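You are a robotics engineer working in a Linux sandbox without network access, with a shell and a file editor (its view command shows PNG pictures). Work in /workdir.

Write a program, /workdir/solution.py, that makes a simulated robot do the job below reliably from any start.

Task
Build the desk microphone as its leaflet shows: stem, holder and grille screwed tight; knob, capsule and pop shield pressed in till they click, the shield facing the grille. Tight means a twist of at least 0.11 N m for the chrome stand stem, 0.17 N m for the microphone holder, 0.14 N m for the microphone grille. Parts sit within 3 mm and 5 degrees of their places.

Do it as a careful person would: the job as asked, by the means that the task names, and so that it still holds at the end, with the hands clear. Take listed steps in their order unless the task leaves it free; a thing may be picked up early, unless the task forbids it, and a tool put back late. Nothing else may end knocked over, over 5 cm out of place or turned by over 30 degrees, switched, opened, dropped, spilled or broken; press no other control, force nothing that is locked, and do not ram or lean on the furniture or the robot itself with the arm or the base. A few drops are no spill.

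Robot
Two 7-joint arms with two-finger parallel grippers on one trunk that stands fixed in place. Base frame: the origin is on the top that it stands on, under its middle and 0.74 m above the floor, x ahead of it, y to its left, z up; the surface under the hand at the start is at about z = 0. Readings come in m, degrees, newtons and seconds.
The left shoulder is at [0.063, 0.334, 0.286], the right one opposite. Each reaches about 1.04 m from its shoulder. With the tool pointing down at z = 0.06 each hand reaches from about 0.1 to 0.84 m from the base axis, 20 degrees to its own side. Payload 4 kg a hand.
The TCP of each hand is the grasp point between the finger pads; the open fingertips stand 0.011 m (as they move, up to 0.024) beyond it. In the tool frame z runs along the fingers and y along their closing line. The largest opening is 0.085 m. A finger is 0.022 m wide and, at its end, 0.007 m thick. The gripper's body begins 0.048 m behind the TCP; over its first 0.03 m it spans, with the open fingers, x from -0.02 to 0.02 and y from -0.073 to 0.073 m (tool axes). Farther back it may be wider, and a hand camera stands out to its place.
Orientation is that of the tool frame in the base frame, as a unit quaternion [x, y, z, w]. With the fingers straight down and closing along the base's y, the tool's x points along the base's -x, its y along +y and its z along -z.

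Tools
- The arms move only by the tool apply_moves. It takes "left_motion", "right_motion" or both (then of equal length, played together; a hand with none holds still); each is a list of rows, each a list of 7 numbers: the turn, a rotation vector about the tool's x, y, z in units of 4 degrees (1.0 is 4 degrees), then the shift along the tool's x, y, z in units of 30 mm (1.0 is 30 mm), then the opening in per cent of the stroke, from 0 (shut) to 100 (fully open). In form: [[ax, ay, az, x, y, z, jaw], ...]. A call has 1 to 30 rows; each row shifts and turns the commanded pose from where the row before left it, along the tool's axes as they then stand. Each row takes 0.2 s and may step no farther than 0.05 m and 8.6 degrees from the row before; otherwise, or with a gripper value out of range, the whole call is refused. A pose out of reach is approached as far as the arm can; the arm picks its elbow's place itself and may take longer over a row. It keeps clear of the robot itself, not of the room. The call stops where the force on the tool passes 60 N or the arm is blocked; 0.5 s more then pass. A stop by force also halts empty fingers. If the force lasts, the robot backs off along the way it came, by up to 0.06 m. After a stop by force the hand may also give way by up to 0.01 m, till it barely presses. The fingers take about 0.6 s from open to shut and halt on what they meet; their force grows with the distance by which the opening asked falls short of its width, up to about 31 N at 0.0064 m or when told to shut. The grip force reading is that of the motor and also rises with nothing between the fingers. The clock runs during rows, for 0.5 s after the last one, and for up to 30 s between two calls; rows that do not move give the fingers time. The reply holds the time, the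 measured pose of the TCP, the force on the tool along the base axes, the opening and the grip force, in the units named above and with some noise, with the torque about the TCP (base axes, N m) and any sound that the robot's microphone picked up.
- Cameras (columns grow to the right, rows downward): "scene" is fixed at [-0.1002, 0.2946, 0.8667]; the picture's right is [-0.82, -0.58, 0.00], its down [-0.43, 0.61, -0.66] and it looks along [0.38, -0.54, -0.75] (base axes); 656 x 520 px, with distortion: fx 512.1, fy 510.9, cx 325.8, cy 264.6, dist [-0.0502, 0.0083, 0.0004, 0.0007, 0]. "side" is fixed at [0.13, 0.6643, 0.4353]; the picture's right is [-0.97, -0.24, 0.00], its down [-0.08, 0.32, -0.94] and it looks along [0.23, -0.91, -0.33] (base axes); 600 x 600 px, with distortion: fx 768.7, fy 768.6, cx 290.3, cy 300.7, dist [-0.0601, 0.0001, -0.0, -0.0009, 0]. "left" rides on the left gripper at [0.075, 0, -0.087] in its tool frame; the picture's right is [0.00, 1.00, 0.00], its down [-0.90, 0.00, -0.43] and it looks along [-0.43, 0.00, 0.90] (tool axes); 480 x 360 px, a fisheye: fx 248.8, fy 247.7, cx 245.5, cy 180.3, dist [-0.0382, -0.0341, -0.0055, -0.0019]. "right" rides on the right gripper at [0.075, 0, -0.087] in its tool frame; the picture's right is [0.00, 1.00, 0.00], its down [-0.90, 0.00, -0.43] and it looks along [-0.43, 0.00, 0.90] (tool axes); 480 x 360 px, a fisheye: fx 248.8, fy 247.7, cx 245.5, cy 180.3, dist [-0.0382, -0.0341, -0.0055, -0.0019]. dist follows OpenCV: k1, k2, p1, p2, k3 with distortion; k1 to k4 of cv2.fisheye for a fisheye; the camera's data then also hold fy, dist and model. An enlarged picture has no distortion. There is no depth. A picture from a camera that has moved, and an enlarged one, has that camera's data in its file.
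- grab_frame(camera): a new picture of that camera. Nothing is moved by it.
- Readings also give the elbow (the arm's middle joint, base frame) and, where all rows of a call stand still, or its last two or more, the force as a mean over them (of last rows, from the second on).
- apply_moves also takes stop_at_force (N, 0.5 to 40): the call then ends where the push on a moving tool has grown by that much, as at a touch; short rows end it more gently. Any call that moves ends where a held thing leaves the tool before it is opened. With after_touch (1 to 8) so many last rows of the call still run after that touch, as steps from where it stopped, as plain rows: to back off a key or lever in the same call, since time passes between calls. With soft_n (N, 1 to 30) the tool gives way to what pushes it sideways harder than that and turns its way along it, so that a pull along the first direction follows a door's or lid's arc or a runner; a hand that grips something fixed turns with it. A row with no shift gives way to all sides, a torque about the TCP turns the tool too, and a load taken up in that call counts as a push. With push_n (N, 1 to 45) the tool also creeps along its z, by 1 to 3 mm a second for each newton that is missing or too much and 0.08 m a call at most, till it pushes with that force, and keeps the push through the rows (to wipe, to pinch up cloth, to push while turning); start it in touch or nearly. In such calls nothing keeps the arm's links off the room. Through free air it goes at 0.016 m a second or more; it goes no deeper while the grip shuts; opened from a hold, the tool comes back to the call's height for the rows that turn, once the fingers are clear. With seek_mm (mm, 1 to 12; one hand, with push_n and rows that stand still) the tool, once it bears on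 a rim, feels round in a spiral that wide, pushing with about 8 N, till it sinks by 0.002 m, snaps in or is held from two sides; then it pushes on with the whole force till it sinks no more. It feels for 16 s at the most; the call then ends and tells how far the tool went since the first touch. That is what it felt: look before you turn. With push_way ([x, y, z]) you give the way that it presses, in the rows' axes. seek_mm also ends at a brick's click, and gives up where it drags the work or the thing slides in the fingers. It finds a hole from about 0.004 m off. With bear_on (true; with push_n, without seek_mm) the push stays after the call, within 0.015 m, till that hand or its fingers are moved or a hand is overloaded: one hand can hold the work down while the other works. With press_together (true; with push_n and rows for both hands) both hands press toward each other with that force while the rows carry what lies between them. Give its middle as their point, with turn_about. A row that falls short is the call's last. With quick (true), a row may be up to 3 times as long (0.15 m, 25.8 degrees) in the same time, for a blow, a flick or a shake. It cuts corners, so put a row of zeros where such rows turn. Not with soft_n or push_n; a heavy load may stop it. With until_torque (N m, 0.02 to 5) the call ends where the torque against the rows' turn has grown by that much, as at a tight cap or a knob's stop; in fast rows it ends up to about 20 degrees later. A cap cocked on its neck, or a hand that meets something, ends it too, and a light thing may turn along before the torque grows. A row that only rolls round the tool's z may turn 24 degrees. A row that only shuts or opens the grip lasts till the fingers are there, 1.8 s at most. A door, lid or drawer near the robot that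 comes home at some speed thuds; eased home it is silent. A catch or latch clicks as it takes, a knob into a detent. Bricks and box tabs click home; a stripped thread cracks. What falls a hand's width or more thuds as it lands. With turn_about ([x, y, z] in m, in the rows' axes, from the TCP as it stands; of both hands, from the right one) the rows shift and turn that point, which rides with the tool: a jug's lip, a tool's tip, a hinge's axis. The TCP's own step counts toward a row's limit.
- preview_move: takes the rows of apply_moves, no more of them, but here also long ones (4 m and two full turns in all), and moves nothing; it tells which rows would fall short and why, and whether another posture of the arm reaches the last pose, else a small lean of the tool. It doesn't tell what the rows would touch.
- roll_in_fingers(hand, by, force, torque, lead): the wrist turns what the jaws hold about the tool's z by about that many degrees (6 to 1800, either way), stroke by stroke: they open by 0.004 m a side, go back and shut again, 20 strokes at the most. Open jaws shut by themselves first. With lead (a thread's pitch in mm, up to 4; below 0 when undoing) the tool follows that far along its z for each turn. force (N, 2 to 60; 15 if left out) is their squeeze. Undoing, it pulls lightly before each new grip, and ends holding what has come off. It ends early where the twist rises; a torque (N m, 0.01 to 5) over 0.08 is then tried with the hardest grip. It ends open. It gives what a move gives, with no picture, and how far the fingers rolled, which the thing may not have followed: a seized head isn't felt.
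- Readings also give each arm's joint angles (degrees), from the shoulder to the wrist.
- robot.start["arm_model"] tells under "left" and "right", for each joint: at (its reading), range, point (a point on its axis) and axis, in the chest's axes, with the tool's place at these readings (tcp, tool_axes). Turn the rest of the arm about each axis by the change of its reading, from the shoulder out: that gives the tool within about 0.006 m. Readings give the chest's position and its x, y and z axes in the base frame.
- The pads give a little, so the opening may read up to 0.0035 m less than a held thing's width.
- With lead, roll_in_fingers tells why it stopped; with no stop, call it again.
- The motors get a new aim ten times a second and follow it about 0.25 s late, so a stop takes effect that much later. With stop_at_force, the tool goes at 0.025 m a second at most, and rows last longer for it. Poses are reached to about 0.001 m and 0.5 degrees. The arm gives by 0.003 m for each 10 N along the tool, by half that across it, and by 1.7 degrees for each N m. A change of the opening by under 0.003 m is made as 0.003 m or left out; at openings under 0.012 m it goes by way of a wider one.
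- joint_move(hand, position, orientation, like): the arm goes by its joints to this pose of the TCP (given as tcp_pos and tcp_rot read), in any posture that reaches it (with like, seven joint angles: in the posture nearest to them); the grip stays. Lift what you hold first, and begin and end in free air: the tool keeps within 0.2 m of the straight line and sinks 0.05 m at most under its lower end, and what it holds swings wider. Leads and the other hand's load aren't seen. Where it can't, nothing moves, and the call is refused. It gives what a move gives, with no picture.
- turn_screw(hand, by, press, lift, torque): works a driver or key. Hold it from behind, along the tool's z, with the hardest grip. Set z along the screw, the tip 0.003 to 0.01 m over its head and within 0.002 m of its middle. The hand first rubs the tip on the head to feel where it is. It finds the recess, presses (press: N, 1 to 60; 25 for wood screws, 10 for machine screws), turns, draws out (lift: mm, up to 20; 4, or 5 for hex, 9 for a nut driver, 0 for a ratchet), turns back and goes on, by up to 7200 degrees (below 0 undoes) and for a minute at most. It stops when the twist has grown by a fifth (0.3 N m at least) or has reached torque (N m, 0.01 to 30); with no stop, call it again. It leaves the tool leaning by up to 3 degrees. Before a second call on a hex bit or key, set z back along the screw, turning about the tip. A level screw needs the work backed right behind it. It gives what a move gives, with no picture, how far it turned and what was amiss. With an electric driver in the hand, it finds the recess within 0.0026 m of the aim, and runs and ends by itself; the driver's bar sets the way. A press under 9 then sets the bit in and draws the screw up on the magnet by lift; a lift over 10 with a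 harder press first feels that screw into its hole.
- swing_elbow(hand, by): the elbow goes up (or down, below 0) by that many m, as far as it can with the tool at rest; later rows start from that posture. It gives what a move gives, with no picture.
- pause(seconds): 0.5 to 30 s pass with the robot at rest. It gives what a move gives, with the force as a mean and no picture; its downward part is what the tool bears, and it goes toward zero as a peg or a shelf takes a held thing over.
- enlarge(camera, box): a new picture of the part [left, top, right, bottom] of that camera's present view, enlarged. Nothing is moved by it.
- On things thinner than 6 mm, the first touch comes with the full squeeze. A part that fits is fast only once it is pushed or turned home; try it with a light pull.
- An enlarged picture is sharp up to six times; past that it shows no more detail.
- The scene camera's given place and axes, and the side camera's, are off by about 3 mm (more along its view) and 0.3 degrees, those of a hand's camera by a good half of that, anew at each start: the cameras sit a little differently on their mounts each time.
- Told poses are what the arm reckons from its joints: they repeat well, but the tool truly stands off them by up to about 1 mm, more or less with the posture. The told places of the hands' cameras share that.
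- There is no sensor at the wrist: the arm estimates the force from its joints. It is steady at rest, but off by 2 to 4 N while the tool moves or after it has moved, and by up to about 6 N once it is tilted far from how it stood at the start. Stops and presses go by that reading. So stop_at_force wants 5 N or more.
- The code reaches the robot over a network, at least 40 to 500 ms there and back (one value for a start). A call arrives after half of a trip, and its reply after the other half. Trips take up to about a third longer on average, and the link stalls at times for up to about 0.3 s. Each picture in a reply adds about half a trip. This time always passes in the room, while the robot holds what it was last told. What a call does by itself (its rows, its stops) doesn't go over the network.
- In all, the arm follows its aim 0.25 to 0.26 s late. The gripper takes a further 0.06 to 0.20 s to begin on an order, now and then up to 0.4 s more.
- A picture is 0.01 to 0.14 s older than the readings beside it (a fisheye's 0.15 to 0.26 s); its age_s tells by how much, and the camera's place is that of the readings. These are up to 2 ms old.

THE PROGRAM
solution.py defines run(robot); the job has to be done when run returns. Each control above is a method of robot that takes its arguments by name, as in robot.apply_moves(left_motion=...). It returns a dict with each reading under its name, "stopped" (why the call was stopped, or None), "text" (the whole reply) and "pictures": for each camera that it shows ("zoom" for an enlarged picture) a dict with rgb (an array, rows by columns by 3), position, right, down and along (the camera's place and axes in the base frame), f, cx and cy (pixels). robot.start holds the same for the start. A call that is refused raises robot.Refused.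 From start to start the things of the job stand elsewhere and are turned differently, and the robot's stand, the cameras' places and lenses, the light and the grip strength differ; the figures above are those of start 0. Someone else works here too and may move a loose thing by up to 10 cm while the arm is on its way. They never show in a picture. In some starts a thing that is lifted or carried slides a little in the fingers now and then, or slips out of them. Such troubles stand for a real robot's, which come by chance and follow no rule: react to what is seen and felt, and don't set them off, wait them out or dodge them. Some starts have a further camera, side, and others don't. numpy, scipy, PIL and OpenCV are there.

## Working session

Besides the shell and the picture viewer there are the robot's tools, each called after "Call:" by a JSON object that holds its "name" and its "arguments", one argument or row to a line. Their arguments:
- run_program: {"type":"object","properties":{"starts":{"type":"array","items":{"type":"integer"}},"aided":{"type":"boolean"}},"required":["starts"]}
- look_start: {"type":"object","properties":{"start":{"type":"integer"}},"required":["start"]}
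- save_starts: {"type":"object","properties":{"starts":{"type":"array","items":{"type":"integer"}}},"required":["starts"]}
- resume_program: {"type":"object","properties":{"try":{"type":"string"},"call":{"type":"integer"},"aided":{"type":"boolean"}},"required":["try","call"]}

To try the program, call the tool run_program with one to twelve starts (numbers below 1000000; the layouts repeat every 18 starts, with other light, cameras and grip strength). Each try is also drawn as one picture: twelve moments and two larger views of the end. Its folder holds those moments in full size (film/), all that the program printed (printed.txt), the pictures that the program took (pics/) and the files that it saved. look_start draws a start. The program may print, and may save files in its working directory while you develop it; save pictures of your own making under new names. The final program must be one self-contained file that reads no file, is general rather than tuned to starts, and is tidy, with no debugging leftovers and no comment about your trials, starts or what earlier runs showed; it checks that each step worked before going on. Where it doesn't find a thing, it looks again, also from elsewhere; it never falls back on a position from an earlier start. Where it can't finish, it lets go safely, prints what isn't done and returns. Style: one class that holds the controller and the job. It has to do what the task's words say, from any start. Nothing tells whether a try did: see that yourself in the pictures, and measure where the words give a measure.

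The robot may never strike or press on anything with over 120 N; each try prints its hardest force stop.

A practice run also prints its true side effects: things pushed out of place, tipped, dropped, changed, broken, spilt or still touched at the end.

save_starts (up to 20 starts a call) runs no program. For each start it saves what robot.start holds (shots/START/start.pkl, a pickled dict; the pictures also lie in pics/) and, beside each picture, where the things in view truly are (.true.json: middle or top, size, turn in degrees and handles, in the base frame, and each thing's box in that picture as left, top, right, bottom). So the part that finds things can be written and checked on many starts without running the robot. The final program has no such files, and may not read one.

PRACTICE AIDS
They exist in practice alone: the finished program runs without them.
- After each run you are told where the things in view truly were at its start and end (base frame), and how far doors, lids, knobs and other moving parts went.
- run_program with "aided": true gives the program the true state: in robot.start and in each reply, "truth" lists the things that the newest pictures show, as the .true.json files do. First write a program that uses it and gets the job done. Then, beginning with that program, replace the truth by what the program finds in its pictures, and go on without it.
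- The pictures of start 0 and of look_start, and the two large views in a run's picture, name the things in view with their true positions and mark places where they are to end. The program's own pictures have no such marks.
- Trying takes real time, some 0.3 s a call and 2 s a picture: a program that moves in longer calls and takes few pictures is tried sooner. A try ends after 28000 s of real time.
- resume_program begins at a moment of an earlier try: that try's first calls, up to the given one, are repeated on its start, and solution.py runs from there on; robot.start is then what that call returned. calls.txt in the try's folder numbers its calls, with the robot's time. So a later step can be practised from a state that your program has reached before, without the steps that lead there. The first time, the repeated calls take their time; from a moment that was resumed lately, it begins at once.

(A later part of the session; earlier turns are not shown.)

```bash
cd /workdir; cat src/d_vision.py src/dd_search.py
```

```text
# ---------------------------------------------------------------- seeing edges

def lens_pixel(lens, local):
    """The pixel of a fisheye picture that shows a point of the camera's frame."""
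    off_axis = np.radians(angle_between(local, UP))
    bent = off_axis * (1 + sum(k * off_axis ** (2 * n + 2) for n, k in enumerate(lens["dist"][:4])))
    return np.array([lens["cx"], lens["cy"]]) + np.array([lens["f"], lens.get("fy", lens["f"])]) * bent * unit(local[:2])


def project(view, points):
    local = (np.asarray(points) - view.place[:3, 3]) @ view.place[:3, :3]
    return view.centre + view.f * local[..., :2] / np.maximum(local[..., 2:], 1e-3)


def rays(view, pixels):
    flat = (np.asarray(pixels, float) - view.centre) / view.f
    return np.concatenate([flat, np.ones_like(flat[..., :1])], -1) @ view.place[:3, :3].T


def on_level(view, pixels, height):
    """Where the pixels' rays meet the level plane at this height."""
    way = rays(view, pixels)
    return view.place[:3, 3] + way * (height - view.place[2, 3]) / np.minimum(way[..., 2:], -1e-3)


def pixel_size(view, point):
    return float((point - view.place[:3, 3]) @ view.place[:3, 2] / view.f)


def softened(view, level):
    """The picture as floats, blurred by about 2 ** level pixels."""
    if level not in view.blurred:
        view.blurred[level] = cv2.GaussianBlur(view.rgb.astype(np.float32), (0, 0), 0.8 * 2 ** level)
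    return view.blurred[level]


def sample(image, pixels):
    pixels = pixels.astype(np.float32)
    flat = pixels.reshape(len(pixels), -1, 2)
    values = cv2.remap(image, flat, None, cv2.INTER_LINEAR, borderMode=cv2.BORDER_REPLICATE)
    return values.reshape(pixels.shape[:-1] + (-1,))


def shadow(view, hulls):
    """The pixels that convex things with these corners cover."""
    mask = np.zeros(view.rgb.shape[:2], np.uint8)
    for corners in hulls:
        if ((corners - view.place[:3, 3]) @ view.place[:3, 2]).max() > 0.02:
            pixels = project(view, corners) - view.centre
            pixels = view.centre + pixels / np.maximum(np.abs(pixels).max(1, keepdims=True) / 8000, 1)
            cv2.fillConvexPoly(mask, cv2.convexHull(pixels.astype(np.int32)), 1)
    return mask


def hand_mask(view):
    """The pixels that the camera's own gripper covers."""
    if view.covered is None:
        half, tip = view.opening / 2, fingertip(view.opening)
        blocks = [[(x, y, z) for x in (-0.021, 0.021) for y in (-0.045, 0.045) for z in (-0.06, -0.046)]]
        for side in (-1, 1):
            blocks.append([(x, side * (half + y), z) for x in (-0.0118, 0.0118) for y in (-0.0006, 0.0078)
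                           for z in (tip + 0.001, tip - 0.04)])
            blocks.append([(x, side * (half + y), z) for x in (-0.008, 0.008) for y in (0.005, 0.015)
                           for z in (tip - 0.004, tip - 0.04)])
            blocks.append([(x, side * y, z) for x in (-0.021, 0.021) for y, z in (
                (half + 0.001, tip - 0.038), (half + 0.032, tip - 0.038), (0.075, -0.06), (0.012, -0.06))])
        view.covered = shadow(view, [transform(view.tool, block) for block in blocks])
    return view.covered


def in_sight(view, pixels):
    size = np.array(view.rgb.shape[1::-1])
    inside = ((pixels > 2) & (pixels < size - 3)).all(-1)
    index = np.clip(pixels, 0, size - 1).astype(int)
    return inside & (hand_mask(view)[index[..., 1], index[..., 0]] == 0)


def lathe_outline(shape, eye, spacing):
    """Points and tangents on the rims and flanks of a solid of revolution that an eye can see."""
    counts = np.maximum(2 * np.pi * shape.rims[:, 0] / spacing, 10).astype(int)
    angles = np.concatenate([(np.arange(n) + 0.5) * 2 * np.pi / n for n in counts])
    rims = np.repeat(shape.rims, counts, 0)
    outward, upward = eye[0] * np.cos(angles) + eye[1] * np.sin(angles) - rims[:, 0], eye[2] - rims[:, 1]
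    turns_away = (rims[:, 3] * outward > rims[:, 2] * upward) != (rims[:, 5] * outward > rims[:, 4] * upward)
    shown = turns_away | ((rims[:, 2:4] * rims[:, 4:]).sum(1) < np.cos(np.radians(25)))
    angles, radii, heights = angles[shown], rims[shown, 0], rims[shown, 1]
    slopes = np.zeros((len(angles), 2))

    starts, ways = shape.profile, np.roll(shape.profile, -1, 0) - shape.profile
    flank = (ways[:, 1] > 1e-6) & (starts[:, 0] + ways[:, 0] > 0)
    starts, ways = starts[flank], ways[flank]
    grazing = (starts[:, 0] + ways[:, 0] / ways[:, 1] * (eye[2] - starts[:, 1])) / max(np.hypot(*eye[:2]), 1e-9)
    counts = np.where(np.abs(grazing) < 1, np.round(np.linalg.norm(ways, axis=1) / spacing), 0).astype(int)
    shares = np.concatenate([(np.arange(n) + 0.5) / max(n, 1) for n in counts] + [[]])
    along = np.repeat(starts, counts, 0) + shares[:, None] * np.repeat(ways, counts, 0)
    spread = np.repeat(np.arccos(np.clip(grazing, -1, 1)), counts)
    facing = np.arctan2(eye[1], eye[0])
    round_rim = np.arange(len(angles) + 2 * len(spread)) < len(angles)
    angles = np.concatenate([angles, facing + spread, facing - spread])
    radii, heights = np.concatenate([radii, along[:, 0], along[:, 0]]), np.concatenate([heights, along[:, 1], along[:, 1]])
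    slopes = np.vstack([slopes, np.repeat(ways, counts, 0), np.repeat(ways, counts, 0)])

    cos, sin = np.cos(angles), np.sin(angles)
    points = np.column_stack([radii * cos, radii * sin, heights])
    tangents = np.column_stack([slopes[:, 0] * cos - round_rim * sin, slopes[:, 0] * sin + round_rim * cos, slopes[:, 1]])
    steps = np.hypot(2 * shape.radius, shape.height) * np.linspace(0.1, 1, 28)[:, None] ** 2
    trail = points[:, None] + unit(eye - points)[:, None] * steps
    rows = np.clip(trail[..., 2] / 1e-4, -1, len(shape.solid) - 1).astype(int)
    columns = np.minimum(np.hypot(trail[..., 0], trail[..., 1]) / 1e-4, shape.solid.shape[1] - 1).astype(int)
    seen = ~shape.solid[rows, columns].any(1)
    return points[seen], unit(tangents[seen])


def mirrored_horizon(shape, eye, up, spacing):
    """Points where the polished stretches of a solid of revolution show the eye the edge of the table."""
    points = [np.zeros((0, 3))]
    for radius, foot, top in shape.mirrors:
        heights = np.arange(foot + spacing / 2, top, spacing)
        lean = (eye[2] - heights) * up[2] / max(np.hypot(*eye[:2]) * np.hypot(*up[:2]), 1e-9)
        heights, spread = heights[np.abs(lean) < 0.8], np.arccos(lean[np.abs(lean) < 0.8]) / 2
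        halfway = np.radians(azimuth(unit(eye[:2]) + unit(up[:2])))
        points += [np.column_stack([radius * np.cos(angles), radius * np.sin(angles), heights])
                   for angles in (halfway + spread, halfway - spread)]
    return np.vstack(points)


def outline(model, place, view, spacing):
    """The model's visible edges: points in the base frame, their pixels and the edges' normals there."""
    points, tangents = [], []
    for shape, offset in model.lathes:
        frame_of = place @ offset
        eye = (view.place[:3, 3] - frame_of[:3, 3]) @ frame_of[:3, :3]
        edges, ways = lathe_outline(shape, eye, spacing)
        horizon = mirrored_horizon(shape, eye, frame_of[2, :3], spacing)
        points.append(transform(frame_of, np.vstack([edges, horizon])))
        tangents.append(np.vstack([ways, np.tile(UP, (len(horizon), 1))]) @ frame_of[:3, :3].T)
    for start, end in model.lines:
        start, end = transform(place, [start, end])
        count = int(np.linalg.norm(end - start) / spacing) + 1
        points.append(np.linspace(start, end, count + 2)[1:-1])
        tangents.append(np.tile(unit(end - start), (count, 1)))
    points, tangents = np.vstack(points), np.vstack(tangents)
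    pixels = project(view, points)
    along = project(view, points + 1e-4 * tangents) - pixels
    length = np.linalg.norm(along, axis=1) * pixel_size(view, place[:3, 3]) / 1e-4
    keep = in_sight(view, pixels) & (length > 0.3)
    return points[keep], pixels[keep], unit(along[keep])[:, ::-1] * [1, -1]


def edge_profiles(view, pixels, normals, step, reach):
    """How clearly a crisp edge, faint or strong, runs along each point at -reach to reach steps along its normal."""
    image = softened(view, int(np.clip(np.round(np.log2(step)), 0, 4)))
    across = np.arange(-reach - 2.5, reach + 3)[:, None, None] * step * normals[:, None, None, :]
    along = np.array([-2, -1, 0, 1, 2])[:, None] * 1.4 * step * (normals[:, ::-1] * [1, -1])[:, None, None, :]
    colours = sample(image, pixels[:, None, None, :] + across + along)
    mean = colours.mean(2)
    contrast = np.linalg.norm(np.diff(mean, axis=1), axis=2)
    ragged = np.linalg.norm(np.diff(colours - mean[:, :, None], axis=1), axis=3).mean(2)
    ridge = np.maximum(contrast[:, 2:-2] - (contrast[:, :-4] + contrast[:, 4:]) / 2, 0)
    floor = 0.006 * (mean.mean((1, 2))[:, None] + 20) + 0.7 * ragged[:, 2:-2]
    crest = np.maximum(np.maximum(ridge, np.roll(ridge, 1, 1)), np.roll(ridge, -1, 1))
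    return ridge / (crest + 1e-6) * crest ** 2 / (crest ** 2 + floor ** 2)


def edge_equations(model, place, views, step_size, reach, spacing):
    """Edge profiles, and how each edge moves, in steps, with the model's pose and with the camera's mount."""
    profiles, moves = [np.zeros((0, 2 * reach + 1))], [np.zeros((0, 12))]
    middle = transform(place, model.middle)
    for view in views:
        points, pixels, normals = outline(model, place, view, spacing)
        if len(points):
            step = max(step_size / pixel_size(view, middle), 0.7)
            local = (points - view.place[:3, 3]) @ view.place[:3, :3]
            slope = np.column_stack([normals, -(normals * local[:, :2]).sum(1) / local[:, 2]]) * view.f / local[:, 2:] / step
            pull = slope @ view.place[:3, :3].T
            profiles.append(edge_profiles(view, pixels, normals, step, reach))
            moves.append(np.hstack([pull, np.cross(points - middle, pull), -slope, -np.cross(local, slope)]))
    return np.vstack(profiles), np.vstack(moves)


def best_change(profiles, moves, spread, centre):
    """The change, of about this spread round the centre, that lays the most edge points on edges."""
    random = np.random.default_rng(0)
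    profiles = np.pad(cv2.GaussianBlur(profiles, (5, 1), 0.8), ((0, 0), (1, 1)), constant_values=profiles.mean())
    rows, last = np.arange(len(profiles)) * profiles.shape[1], profiles.shape[1] - 1
    changes = np.vstack([np.zeros(len(spread)), centre + random.normal(size=(1200, len(spread))) * spread])
    for scale in (0.4, 0.25, 0.15, 0.08, 0.04, 0):
        columns = np.clip(changes @ moves.T + last / 2 + 0.5, 0, last).astype(int)
        scores = profiles.ravel()[rows + columns].mean(1) - 0.004 * (((changes - centre) / spread) ** 2).sum(1)
        best = changes[np.argsort(-scores)[:12 + int(60 * scale)]]
        noise = random.normal(size=(700, len(spread))) * (random.random((700, len(spread))) < 0.6)
        changes = np.vstack([best, best[np.arange(700) % len(best)] + scale * noise * spread])
    return best[0]


def fit(model, place, views, spread, axes=np.eye(3), mount_spread=None, coarsest=0.0004):
    """Pulls a model onto the edges in the pictures.

    The spread is how far each shift and turn (in radians) about the given axes may be off. With a mount_spread
    the camera's mount is corrected as well, in the views themselves.
    """
    if not views:
        return place
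    finest = max(0.00018, 0.7 * min(pixel_size(view, transform(place, model.middle)) for view in views))
    spread, total = np.array([*spread, *(mount_spread or [1e-8] * 6)]), np.zeros(12)
    for step_size, reach in zip([*np.geomspace(max(coarsest, finest), finest, 3), finest], (14, 14, 4, 3)):
        profiles, moves = edge_equations(model, place, views, step_size, reach, max(model.size / 22, 0.001))
        if len(profiles) < 12:
            break
        moves[:, :3], moves[:, 3:6] = moves[:, :3] @ axes, moves[:, 3:6] @ axes
        change = best_change(profiles, moves, spread, -total) if reach > 4 else np.zeros(12)
        offsets = np.arange(-reach, reach + 1)
        for _ in range(4):
            likely = profiles ** 2 * np.exp(-0.5 * ((offsets - (moves @ change)[:, None]) / 1.3) ** 2)
            mass = likely.sum(1) + 1e-12
            weight = mass / (mass + 0.3)
            change = np.linalg.solve(moves.T @ (moves * weight[:, None]) + np.diag(4 / spread ** 2),
                                     moves.T @ (weight * (likely @ offsets) / mass) - 4 * total / spread ** 2)
        total += change
        middle = transform(place, model.middle)
        place = pose(middle + axes @ change[:3], Rotation.from_rotvec(axes @ change[3:6]).as_matrix()) @ shifted(place, -middle)
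        if mount_spread:
            for view in views:
                view.place, view.covered = view.place @ twist_pose(change[6:]), None
    return place


def evidence(model, place, views, step_size=0.00025):
    """The share of the model's edges that the pictures show where it has them, beyond mere chance."""
    profiles = edge_equations(model, place, views, step_size, 7, max(model.size / 30, 0.001))[0]
    if len(profiles) < 12:
        return 0.0
    chance = cv2.dilate(profiles, np.ones((1, 2)))[:, [1, 2, 3, -3, -2, -1]].mean()
    return float(max(np.maximum(profiles[:, 7], 0.9 * profiles[:, [6, 8]].max(1)).mean() - 0.7 * chance, 0))


# ---------------------------------------------------------------- finding things

WORK_MIDDLE, WORK_HALF_SIZE = np.array([[0.33, -0.03], [0.36, 0.65]])
STANDING, LOOSE = (0.002, 0.002, 0.0005, 0.001, 0.001, 0.02), (0.002, 0.002, 0.0012, 0.05, 0.05, 0.05)


def band(values, low, high, softness):
    return np.clip(np.minimum(values - low, high - values) / softness + 0.5, 0, 1)


def tint(view, colour):
    """How much each pixel looks like a surface of this colour, from 0 to 1."""
    hue, saturation, value = cv2.split(cv2.cvtColor(softened(view, 0) / 255, cv2.COLOR_RGB2HSV))
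    plain = band(saturation, -1, 0.19, 0.08)
    if colour == "metal":
        grey = cv2.GaussianBlur(view.rgb.min(2).astype(np.float32), (0, 0), 0.6)
        contrast = np.abs(grey - cv2.GaussianBlur(grey, (0, 0), 2.5)) / (cv2.GaussianBlur(grey, (0, 0), 5) + 20)
        return band(cv2.GaussianBlur(contrast * plain, (0, 0), 3), 0.04, 9, 0.06)
    return {"orange": band(hue, 8, 28, 4) * band(saturation, 0.53, 2, 0.1),
            "gold": band(hue, 39.5, 62, 4) * band(saturation, 0.27, 2, 0.1),
            "teal": band(hue, 160, 198, 8) * band(saturation, 0.22, 2, 0.1),
            "blue": band(hue, 200, 230, 6) * band(saturation, 0.33, 2, 0.1),
            "black": plain * band(value, -1, 0.5, 0.4), "grey": plain,
            "unwooden": band(saturation, -1, 0.23, 0.08)}[colour].astype(np.float32)


def patch(view, point, cell, half):
    """The picture round a point, redrawn with pixels that are as wide as a cell there."""
    scale = pixel_size(view, point) / cell
    warp = np.column_stack([scale * np.eye(2), half - scale * project(view, point)])
    smooth = cv2.GaussianBlur(view.rgb, (0, 0), 0.4 / scale) if scale < 0.8 else view.rgb
    size = (2 * half + 1,) * 2
    return SimpleNamespace(rgb=cv2.warpAffine(smooth, warp, size, borderMode=cv2.BORDER_REPLICATE), f=view.f * scale,
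                           centre=warp @ [*view.centre, 1], place=view.place, blurred={},
                           covered=cv2.warpAffine(hand_mask(view), warp, size, flags=cv2.INTER_NEAREST, borderValue=1))


def edge_maps(view):
    """For eight directions, how clearly an edge that faces that way passes each pixel."""
    image = softened(view, 0)
    brightness = cv2.GaussianBlur(image.mean(2), (0, 0), 3) + 20
    right, down = (cv2.Sobel(image, cv2.CV_32F, dx, 1 - dx) / 8 for dx in (1, 0))
    contrast = [np.linalg.norm(right * c + down * s, axis=2) / brightness for c, s, _ in map(heading, np.arange(8) * 22.5)]
    maps = []
    for k in range(8):
        clear = np.maximum(contrast[k] - 1.5 * contrast[k - 4], 0).astype(np.float32)
        clear = cv2.GaussianBlur(clear / (clear + 0.06), (0, 0), 0.7)
        maps.append(1.5 * (clear - 0.5 * cv2.GaussianBlur(clear, (0, 0), 4)))
    return np.array(maps)


def matches(model, places, views, span):
    """Each pose slid level by up to a span to where it best explains the pictures, with a score; the best first."""
    cell = min(max(model.size / 32, 0.0006), 0.002)
    reach = int(span / cell)
    shifts = cell * np.stack(np.meshgrid(*[np.arange(-reach, reach + 1)] * 2, [0]), -1).reshape(-1, 3)
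    point = np.mean([transform(place, model.middle) for place in places], 0)
    scores = np.zeros((len(places), len(shifts)))
    for view in views:
        small = patch(view, point, cell, int((1.25 * model.size + span) / cell) + 12)
        maps = np.concatenate([edge_maps(small), tint(small, model.colour)[None]]) * (small.covered == 0)
        margin = reach + 4
        windows = sliding_window_view(np.pad(maps, ((0, 0), (margin, margin), (margin, margin))).astype(np.float32),
                                      (2 * margin + 1,) * 2, (1, 2))
        small.covered = np.zeros_like(small.covered)
        for place, score in zip(places, scores):
            _, pixels, normals = outline(model, place, small, 3 * cell)
            ways = np.round(np.arctan2(normals[:, 1], normals[:, 0]) * 8 / np.pi).astype(int) % 8
            pixels = np.round(pixels).astype(int)
            inside = np.clip(np.round(project(small, transform(place, model.inside))), 0, len(small.rgb) - 1).astype(int)
            found = windows[ways, pixels[:, 1], pixels[:, 0]].sum(0) / max(len(ways), 10)
            found *= 0.3 + 0.7 * np.sqrt(windows[8, inside[:, 1], inside[:, 0]].mean(0))
            middle = transform(place, model.middle)
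            moved = project(small, middle + shifts) - project(small, middle) + margin
            score += sample(found.astype(np.float32), moved.reshape(2 * reach + 1, -1, 2)).ravel() / len(views)
    ranked = np.argsort(-scores.max(1))
    return [(scores[k].max(), shifted(places[k], shifts[scores[k].argmax()])) for k in ranked]


def likeness(model, place, views):
    """How well a thing at this pose explains the pictures, by its edges and its colour, from 0 to 1."""
    colours, middle = [], transform(place, model.middle)
    for view in views:
        small = patch(view, middle, 0.0007, int(model.size / 0.0007) + 12)
        pixels = project(small, transform(place, model.inside))
        colours += list(sample(tint(small, model.colour), pixels)[in_sight(small, pixels), 0])
    if len(colours) < 5:
        return 0.0
    step = max(0.00025, 0.8 * min(pixel_size(view, middle) for view in views))
    return evidence(model, place, views, step) * min(0.25 + 1.5 * np.mean(colours), 1)


def hidden(eye, points, obstacles):
    """Which points an obstacle hides from the eye."""
    trail = points[:, None] + unit(eye - points)[:, None] * np.arange(0, 0.34, 0.004)[:, None]
    trail = np.where(trail[..., 2:] < eye[2], trail, points[:, None])
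    return clearance(trail, 0.0, obstacles) < 0


def sightings(model, views, height, known):
    """Points at this height where the pictures show a blot of a thing's colour and size; the clearest first."""
    found = []
    for view in views:
        width = 0.4 * model.size / pixel_size(view, on_level(view, view.centre, height))
        shrink = max(int(width / 3), 1)
        taken = hand_mask(view) | shadow(view, [solid.corners for solid in known + view.robot])
        shown = cv2.blur(tint(view, model.colour) * (cv2.dilate(taken, np.ones((15, 15))) == 0), (shrink, shrink))
        shown = shown[shrink // 2::shrink, shrink // 2::shrink]
        blots = cv2.GaussianBlur(shown, (0, 0), width / shrink) - 0.7 * cv2.GaussianBlur(shown, (0, 0), 3 * width / shrink)
        rows, columns = np.nonzero((blots == cv2.dilate(blots, np.ones((7, 7)))) & (blots > 0.03))
        found += zip(blots[rows, columns], on_level(view, np.column_stack([columns, rows]) * shrink + shrink // 2, height))
    points = []
    for _, point in sorted(found, key=lambda entry: -entry[0]):
        if (np.abs(point[:2] - WORK_MIDDLE) < WORK_HALF_SIZE).all() and all(
                np.linalg.norm(point - other) > 0.5 * model.size + 0.008 for other in points):
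            points.append(point)
    return points


def facing(views, point, obstacles=(), most=3):
    """Of the pictures that show the point, a few from different places."""
    def off_centre(view):
        return np.linalg.norm(project(view, point) - np.array(view.rgb.shape[1::-1]) / 2)

    chosen = []
    for view in sorted(views, key=off_centre):
        if (in_sight(view, project(view, point[None]))[0] and not hidden(view.place[:3, 3], point[None], obstacles)[0]
                and all(gap(view.place, other.place)[0] > 0.02 for other in chosen)):
            chosen.append(view)
    return chosen[:most]


def attitudes(name):
    """The ways that a part may rest: on its foot, on its head, on its side, or leaning on an edge."""
    tilts = [(0, 1), (180, 1), (90, 40)]
    tilts += {"ring": [(20, 10), (160, 10)], "stem": [(75, 30), (105, 30)]}.get(name, [])
    return [frame(np.cos(np.radians(tilt)) * UP + np.sin(np.radians(tilt)) * heading(way), UP + 0.01 * heading(0))
            for tilt, count in tilts for way in np.arange(count) * 360 / count]


def best_match(model, places, views, span, spread, known=()):
    """The likeness and pose of the best fit that comes from sliding these poses, of those clear of known solids."""
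    tried, best = [], (0.0, None)
    for _, place in matches(model, places, views, span)[:30]:
        if clearance(transform(place, model.inside)[None], 0.0, known)[0] > -0.004 and all(
                gap(place, other)[1] > 12 or abs(place[2, 3] - other[2, 3]) > 0.006 for other in tried):
            tried.append(place)
            place = fit(model, place, views, spread, coarsest=min(model.size / 90, 0.001))
            best = max(best, (likeness(model, place, views), place), key=lambda entry: entry[0])
        if len(tried) == 4:
            break
    return best


def find_base(views, known):
    model, best = MODELS["base"], (0.0, None)
    for point in sightings(model, views, BOARD_TOP + BASE_TOP, known)[:4]:
        shown = facing(views, point)
        score, place = best_match(model, [pose([*point[:2], BOARD_TOP])], shown, 0.05, STANDING) if shown else best
        if score > best[0]:
            turned = [place @ pose(rotation=turn(UP, way)) for way in range(0, 360, 3)]
            details = SimpleNamespace(**{**vars(model), "lathes": model.lathes[2:]})
            place = max(turned, key=lambda option: evidence(details, option, shown, 0.0008))
            best = score, fit(model, place, shown, STANDING)
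    return best


def find_leaflet(views):
    """The leaflet's pose, from the front edge and the ends of the broad sheet of paper on the top."""
    xs, ys = np.meshgrid(np.arange(0.3, 0.7, 0.004), np.arange(-0.6, 0.5, 0.004), indexing="ij")
    grid, paper, seen = np.stack([xs, ys, 0 * xs], -1), 0 * xs, 0 * xs + 1e-9
    for view in views:
        pixels = project(view, grid)
        paper += in_sight(view, pixels) * sample(tint(view, "unwooden"), pixels)[..., 0]
        seen += in_sight(view, pixels)
    behind = cv2.blur((paper / seen).astype(np.float32), (1, 7))
    step = np.roll(behind, -4, 0) - np.roll(behind, 4, 0)
    step[:4] = step[-4:] = 0
    row, column = np.unravel_index(cv2.blur(step, (105, 1), borderType=cv2.BORDER_CONSTANT).argmax(), xs.shape)
    shown = [view for view in views if in_sight(view, project(view, grid[row, max(column - 50, 0):column + 50])).sum() > 25]
    places = [pose(grid[row, column], turn(UP, way)) for way in np.arange(-12, 12.1, 1)]
    return best_match(MODELS["leaflet"], places, shown, 0.04, STANDING) if shown else (0.0, None)


def find_cloth(views):
    """Points on the top that lie under cloth."""
    grid = np.stack(np.meshgrid(np.arange(0, 0.7, 0.02), np.arange(-0.7, 0.7, 0.02), [0.005]), -1).reshape(-1, 3)
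    cloth, seen = np.zeros((2, len(grid)))
    for view in views:
        pixels = project(view, grid)
        cloth += in_sight(view, pixels) * sample(cv2.blur(tint(view, "blue"), (15, 15)), pixels)[:, 0]
        seen += in_sight(view, pixels)
    return grid[cloth > 0.7 * np.maximum(seen, 1)]
```

```bash
cd /workdir; cat src/de_grips.py src/e_control.py
```

```text
# ---------------------------------------------------------------- grips

# For each part: the width that the pads close on, the stretch of its height that they may take, and how high
# over its foot the fingertips stand when it is held from above to be fitted.
GRIPS = {name: SimpleNamespace(width=width / 1000, low=low / 1000, high=high / 1000, tips=tips / 1000)
         for name, (width, low, high, tips) in dict(
             knob=(22, 0, 16, 3), stem=(18, 22, 55, 30), holder=(51, 13, 46, 22), body=(42, 20, 85, 60),
             ring=(56, 0, 11, 2.5), capsule=(24.5, 12, 26, 11.5), grille=(41, 12, 38, 15), shield=(6, 0, 0, 212)).items()}
FINGER_ROOM, HOVER = 0.012, 0.07


def grips_from_above(name):
    """Tool poses in a part's frame that hold it along its axis, and their costs."""
    grip = GRIPS[name]
    ways = (90, 270) if name == "shield" else range(0, 360, 15)
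    rises = np.repeat([0, 0.002, 0.004], len(ways))
    return np.array([pose((grip.tips + rise + fingertip(grip.width)) * UP, pointing_down(way))
                     for rise, way in zip(rises, cycle(ways))]), 300 * rises


def standing_way(grip, tilt):
    """Which way is up in a part's frame when it is set down from a grip, with its axis at this tilt."""
    sideways = np.cross(grip[..., :3, 1], UP)
    sideways *= -np.sign((sideways * grip[..., :3, 2]).sum(-1, keepdims=True) + 1e-9)
    return np.cos(np.radians(tilt)) * UP + np.sin(np.radians(tilt)) * sideways


def leaning_grips(name, place, tilt):
    """Tool poses in a part's frame that can take it as it rests and set it down at this tilt, and their costs."""
    grip, along = GRIPS[name], np.arange(-0.03, 0.03, 0.001)
    middle, spheres = MODELS[name].middle[2], hand_spheres(grip.width, grip.width + FINGER_ROOM)
    heights = np.arange(grip.low - 0.01, grip.high + 0.01, max(0.002, (grip.high - grip.low) / 12))
    asides, heights = (a.reshape(-1, 1) for a in np.meshgrid(np.arange(-0.008, 0.009, 0.002), heights))
    found, costs = [np.zeros((0, 4, 4))], [[]]
    for lean in (lean for lean in range(-165, 181, 15) if abs(abs(lean) - tilt) <= 60):
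        cos, sin, _ = heading(lean)
        x, z, level = asides * cos + along * sin, asides * sin - along * cos, heights + along
        touched = (np.abs(x) < 0.0085) & (z < 0.0085) & (z > -0.026)
        holding = touched & (level > grip.low) & (level < grip.high)
        contact = 0.001 * holding.sum(1)
        sound = contact >= min(0.012, 0.4 * (grip.high - grip.low))
        if SHAPES[name].radius > grip.width / 2 + 0.0004:
            sound &= ~(touched & (level < grip.low)).any(1)
        rotation = pointing_down(0) @ turn((0, 1, 0), lean)
        offsets = asides * [cos, 0, sin] + (fingertip(grip.width) - 0.011) * UP
        tools = np.array([pose(spot, rotation) for spot in heights * UP - offsets @ rotation.T])
        centres, up = carried_by(tools, spheres), standing_way(tools[0], tilt)
        ground = ((centres - middle * UP) @ up - spheres[:, 3]).min(1) + depth_below(name, frame(up).T)
        sound &= (ground > 0.0015) & (clearance(centres[:, :len(PALM)], PALM[:, 3], solids(name, pose())) > 0.004)
        cost = (100 * np.maximum(0.02 - contact, 0) + 300 * np.maximum(0.005 - ground, 0) + 30 * np.abs(asides[:, 0])
                + 30 * np.abs((level * holding).sum(1) / np.maximum(holding.sum(1), 1) - middle)
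                + ((abs(lean) - tilt) / 50) ** 4)
        for way in range(0, 360, 15):
            spin = pose(rotation=turn(UP, way))
            pointing = place[:3, :3] @ spin[:3, :3] @ rotation
            slant, roll = angle_between(pointing[:, 2], -UP), abs(angle_between(pointing[:, 1], UP) - 90)
            if slant < 66 and roll < 33:
                found.append(spin @ tools[sound])
                costs.append(cost[sound] + (slant / 50) ** 4 + roll / 15)
    return np.concatenate(found), np.concatenate(costs)


def way_out(tool):
    """The way up that keeps a thing midway between the pads."""
    closing = tool[..., :3, 1]
    return unit(UP - closing * closing[..., 2:])


def backed_off(tools, distance):
    tools = np.array(tools)
    tools[..., :3, 3] += distance * way_out(tools)
    return tools


# ---------------------------------------------------------------- the robot and its job

TALLEST_THING = 0.28
SURE, LIKELY = 0.25, 0.17


def require(condition, otherwise):
    if not condition:
        raise RuntimeError(otherwise)


class MicrophoneBuilder:
    """Drives both arms and their cameras, and does the job with them."""

    def __init__(self, robot):
        self.robot = robot
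        self.state = dict(robot.start)
        chest = pose(self.state["chest position"], frame(self.state["chest axes"][2], self.state["chest axes"][0]))
        self.arms = {hand: arm_chain(self.state["arm_model"][hand], chest) for hand in HANDS}
        self.lenses = {hand: robot.start["pictures"][hand] for hand in HANDS}
        self.mount_error = {hand: np.eye(4) for hand in HANDS}
        self.aim = {hand: self.tool(hand) for hand in HANDS}
        self.jaws = {hand: FULL_OPENING for hand in HANDS}
        self.load = {hand: None for hand in HANDS}
        self.things, self.base_for, self.clutter, self.fitted = {}, {}, [], []
        self.settled = True

    # ------------------------------------------------------------ readings and plain moves

    def call(self, control, **arguments):
        reply = getattr(self.robot, control)(**arguments)
        self.state.update(reply)
        if control not in ("enlarge", "preview_move"):
            self.settled = control == "pause"
        return reply

    def tool(self, hand):
        return pose(self.state[hand + "_tcp_pos"], Rotation.from_quat(self.state[hand + "_tcp_rot"]).as_matrix())

    def joints(self, hand):
        return np.array(self.state[hand + "_joint angles"], float)

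    def width(self, hand):
        return self.state[hand + "_gripper_width"]

    def settle(self):
        if not self.settled:
            self.call("pause", seconds=0.5)

    def row(self, hand, swing=(0, 0, 0), shift=(0, 0, 0)):
        opening = float(np.clip(100 * self.jaws[hand] / FULL_OPENING, 0, 100))
        return [float(a) / 4 for a in swing] + [float(s) / 0.03 for s in shift] + [opening]

    def rows_to(self, hand, target, speed):
        start = self.aim[hand]
        distance, angle = gap(start, target)
        swing = np.degrees(Rotation.from_matrix(start[:3, :3].T @ target[:3, :3]).as_rotvec())
        count = int(np.ceil(max(distance / (0.2 * speed), angle / 8, 1)))
        step = (target[:3, 3] - start[:3, 3]) / count
        return [self.row(hand, swing / count, step @ blend(start, target, k / count)[:3, :3]) for k in range(count)]

    def line(self, hand, target, speed=0.18, **options):
        """Moves the tool in a straight line; tells whether it got there without a stop."""
        rows = self.rows_to(hand, target, speed)
        start = self.aim[hand]
        for first in range(0, len(rows), 30):
            if self.call("apply_moves", **{hand + "_motion": rows[first:first + 30]}, **options)["stopped"]:
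                way = target[:3, 3] - start[:3, 3]
                share = (self.tool(hand)[:3, 3] - start[:3, 3]) @ way / max(way @ way, 1e-12)
                self.aim[hand] = blend(start, target, np.clip(share, 0, 1)) if way @ way > 1e-6 else self.tool(hand)
                return False
        distance, angle = gap(self.tool(hand), target)
        arrived = distance < 0.008 and angle < 3
        self.aim[hand] = target if arrived else self.tool(hand)
        return arrived

    def trim(self, hand, target, tolerance=0.0004):
        """Takes out what the arm falls short of a pose that it was sent to."""
        for _ in range(3):
            self.settle()
            error = target[:3, 3] - self.tool(hand)[:3, 3]
            if not tolerance < np.linalg.norm(error) < 0.004:
                break
            self.line(hand, shifted(self.aim[hand], 0.8 * error))

    def set_jaws(self, hand, opening):
        self.jaws[hand] = opening
        self.call("apply_moves", **{hand + "_motion": [self.row(hand)]})

    # ------------------------------------------------------------ planned moves

    def robot_solids(self, hand, alone=False):
        """The robot's stand, and unless this hand is taken to be alone, the other arm."""
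        found = [cylinder((0, 0, 0), (0, 0, 0.075), 0.052), box(pose(), (-0.12, -0.032, 0.07), (0.072, 0.032, 0.11)),
                 cylinder((0, 0, 0.1), (-0.27, 0, 1.1), 0.03)]
        for side, arm in self.arms.items():
            found.append(cylinder(arm.point[0] * [1, 1, 0], arm.point[0] * [1, 1, 0] + 0.34 * UP, 0.052))
            if side != hand and not alone:
                points = forward(arm, self.joints(side)[None])[1][0]
                found += [cylinder(points[1], points[3] + 0.05 * unit(points[3] - points[1]), 0.065),
                          cylinder(points[3], points[5] + 0.05 * unit(points[5] - points[3]), 0.06),
                          box(self.tool(side), (-0.06, -0.075, -0.36), (0.105, 0.075, -0.03)),
                          box(self.tool(side), (-0.012, -0.057, -0.03), (0.012, 0.057, 0.024))]
        return found

    def known(self, *ignore):
        return [solid for name, place in self.things.items() if name not in ignore for solid in solids(name, place)]

    def obstacles(self, hand, *ignore, alone=False):
        """Everything that this hand has to keep clear of."""
        top = box(pose(), (-1, -2, -1), (2, 2, 0 if "leaflet" in self.things else TALLEST_THING))
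        return [top] + self.robot_solids(hand, alone) + self.known(*ignore) + self.clutter

    def envelope(self, hand, *openings):
        """Spheres in the tool frame round the hand and what it carries."""
        spheres = hand_spheres(*(openings or [self.width(hand)]))
        if self.load[hand]:
            spheres = np.vstack([spheres, part_spheres(self.load[hand].name, self.load[hand].place)])
        return spheres

    def room(self, hand, joints, spheres, obstacles):
        """The least room round the hand and round the limbs, for rows of joint angles."""
        tools, points, _ = forward(self.arms[hand], joints)
        centres = carried_by(tools, spheres)
        limbs, radii = limb_spheres(points)
        own = np.linalg.norm(centres[:, :len(PALM), None] - limbs[:, None, :4], axis=-1)
        own = (own - spheres[:len(PALM), 3, None] - radii[:4]).min((1, 2))
        return clearance(centres, spheres[:, 3], obstacles), np.minimum(clearance(limbs, radii, obstacles), own)

    def raised(self, hand, joints, heights):
        """The postures that these lead to when the tool goes straight up to the heights, and which are sound."""
        arm = self.arms[hand]
        targets = forward(arm, joints)[0]
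        rise = np.maximum(heights - targets[:, 2, 3], 0)
        sound = np.ones(len(joints), bool)
        stages = int(np.ceil(rise.max() / 0.05))
        for _ in range(stages):
            targets[:, 2, 3] += rise / stages
            before = joints
            joints, reached = solve_joints(arm, targets, joints, 5)
            sound &= reached & (np.abs(joints - before).max(1) < 30) & np.isfinite(strain(arm, joints))
        return joints, sound

    def best_postures(self, hand, tools, alone=False):
        """For each tool pose the least awkward posture that keeps the limbs clear, and its cost."""
        arm = self.arms[hand]
        joints, reached = postures(arm, tools)
        cost = np.where(reached, strain(arm, joints), np.inf)
        cost += 0.004 * np.abs(joints - self.joints(hand)).max(-1)
        usable = np.isfinite(cost)
        if usable.any():
            limbs = self.room(hand, joints[usable], PALM, self.obstacles(hand, alone=alone))[1]
            cost[usable] += np.where(limbs > 0.015, np.clip(0.05 - limbs, 0, None) * 30, np.inf)
        best = cost.argmin(1)
        return joints[np.arange(len(tools)), best], cost[np.arange(len(tools)), best]

    def route(self, hand, start, goal):
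        """Postures to pass between two: straight up, over by the joints with room to spare, and straight down."""
        obstacles, spheres = self.obstacles(hand), self.envelope(hand)
        ends = np.array([start, goal])
        options = [list(ends)]
        lowest = forward(self.arms[hand], ends)[0][:, 2, 3].min()
        for height in [h for h in (0.1, 0.14, 0.19, 0.25, 0.32, 0.4, 0.48) if h > lowest + 0.02]:
            tops, sound = self.raised(hand, ends, height)
            if sound.any():
                options.append(list(np.where(sound[:, None], tops, options[-1])))
        for first, last in options[::-1][:3]:
            for fold in ([0, -15, 0, 0, 0, 0, 0], [0, -25, 0, 15, 0, 0, 0], [0, -10, 0, -15, 0, 0, 0],
                         [0, 10, 0, -35, 0, 0, 0]):
                options.append([first, (first + last) / 2 + fold, last])
            options.append([first, np.array([first[0], 5, 0, 85, 0, 90, first[6]]),
                            np.array([last[0], 5, 0, 85, 0, 90, last[6]]), last])
        at_hand, at_limbs = self.room(hand, ends, spheres, obstacles)
        least_climb, least_limbs = min(0.004, at_hand.min() - 0.002), min(0.012, at_limbs.min() - 0.003)
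        for least_hand in (0.025, 0.012):
            for corners in options:
                at_hand, at_limbs = self.room(hand, between(corners), spheres, obstacles)
                if at_hand.min() > least_hand and at_limbs.min() > least_limbs and all(
                        self.room(hand, between(climb), spheres, obstacles)[0].min() > least_climb
                        for climb in ([start, corners[0]], [corners[-1], goal])):
                    return corners
        return None

    def swing_to(self, hand, goal):
        """Goes by the joints, in hops short enough for the tool to stay near the straight line."""
        arm, start = self.arms[hand], self.joints(hand)
        for hops in range(1, 7):
            path = forward(arm, np.linspace(start, goal, 10 * hops + 1))[0][:, :3, 3]
            pieces = [path[10 * k:10 * k + 11] for k in range(hops)]
            if all(np.linalg.norm(piece - np.linspace(piece[0], piece[-1], 11), axis=1).max() < 0.1
                   and piece[:, 2].min() > piece[[0, -1], 2].min() - 0.03 for piece in pieces):
                break
        for joints in np.linspace(start, goal, hops + 1)[1:]:
            target = forward(arm, joints[None])[0][0]
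            try:
                reply = self.call("joint_move", hand=hand, position=target[:3, 3].tolist(), like=joints.tolist(),
                                  orientation=Rotation.from_matrix(target[:3, :3]).as_quat().tolist())
            except self.robot.Refused:
                return False
            self.aim[hand] = self.tool(hand) if reply["stopped"] else target
            if reply["stopped"]:
                return False
        return True

    def travel(self, hand, target, joints):
        """Takes the tool to a pose in the given posture, over everything in the way."""
        corners = self.route(hand, self.joints(hand), joints)
        if corners is None:
            return False
        rise = forward(self.arms[hand], np.array([self.joints(hand), corners[0]]))[0][:, 2, 3]
        if rise[1] - rise[0] > 0.003 and not self.line(hand, shifted(self.aim[hand], (rise[1] - rise[0]) * UP)):
            return False
        if not all(self.swing_to(hand, corner) for corner in corners[1:]):
            return False
        return np.allclose(self.aim[hand], target, atol=2e-4) or self.line(hand, target)

    def reach(self, hand, tools, costs=0.0, margin=0.02):
        """Takes the tool to the cheapest of these poses that it can get to; tells which, or None."""
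        tools, spheres = np.array(tools), self.envelope(hand)
        free = np.flatnonzero(clearance(carried_by(tools, spheres), spheres[:, 3], self.obstacles(hand)) > margin)
        if len(free):
            joints, cost = self.best_postures(hand, tools[free])
            cost += np.broadcast_to(costs, len(tools))[free]
            for k in np.argsort(cost)[:8]:
                if np.isfinite(cost[k]) and self.travel(hand, tools[free[k]], joints[k]):
                    return free[k]
        return None

    def park(self, hand):
        """Puts a hand out to its own side, where it is in nobody's way."""
        side = np.sign(self.arms[hand].point[0, 1])
        if self.tool(hand)[1, 3] * side < 0.58 or self.tool(hand)[2, 3] < 0.35:
            places = [pose((0.2, side * 0.66, 0.4), pointing_down(way)) for way in range(0, 360, 30)]
            require(self.reach(hand, places) is not None, f"the {hand} arm finds no way to its side")

    def use(self, hand):
        self.park(HANDS[hand == "left"])

    def roll(self, hand, wrist):
        """Turns the last joint alone to this angle, if there is room for it."""
        goal = np.array([*self.joints(hand)[:6], wrist])
        room = self.room(hand, between([self.joints(hand), goal]), self.envelope(hand), self.obstacles(hand))
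        return min(room[0].min(), room[1].min()) > 0.012 and self.swing_to(hand, goal)

    # ------------------------------------------------------------ pictures

    def camera(self, hand):
        return self.tool(hand) @ CAMERA_MOUNT @ self.mount_error[hand]

    def shoot(self, hand, point, radius):
        """An enlarged picture of the ball round a point, or None if the camera does not face it."""
        self.settle()
        lens = self.lenses[hand]
        local = transform(inverse(self.camera(hand)), point)
        if angle_between(local, UP) > 55:
            return None
        centre = lens_pixel(lens, local)
        half = max(lens["f"] * np.arctan(radius / np.linalg.norm(local)), 36)
        size = np.array(lens["rgb"].shape[1::-1])
        low, high = np.clip(centre - half, 0, size), np.clip(centre + half, 0, size)
        if (high - low).min() < 20:
            return None
        picture = self.call("enlarge", camera=hand, box=[int(v) for v in (*low, *high)])["pictures"]["zoom"]
        told = pose(picture["position"], frame(picture["along"], picture["right"]))
        return SimpleNamespace(rgb=picture["rgb"], f=picture["f"], centre=np.array([picture["cx"], picture["cy"]]),
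                               told=told, place=told @ self.mount_error[hand], tool=told @ inverse(CAMERA_MOUNT),
                               opening=self.width(hand), hand=hand, robot=self.robot_solids(hand), blurred={}, covered=None)
```

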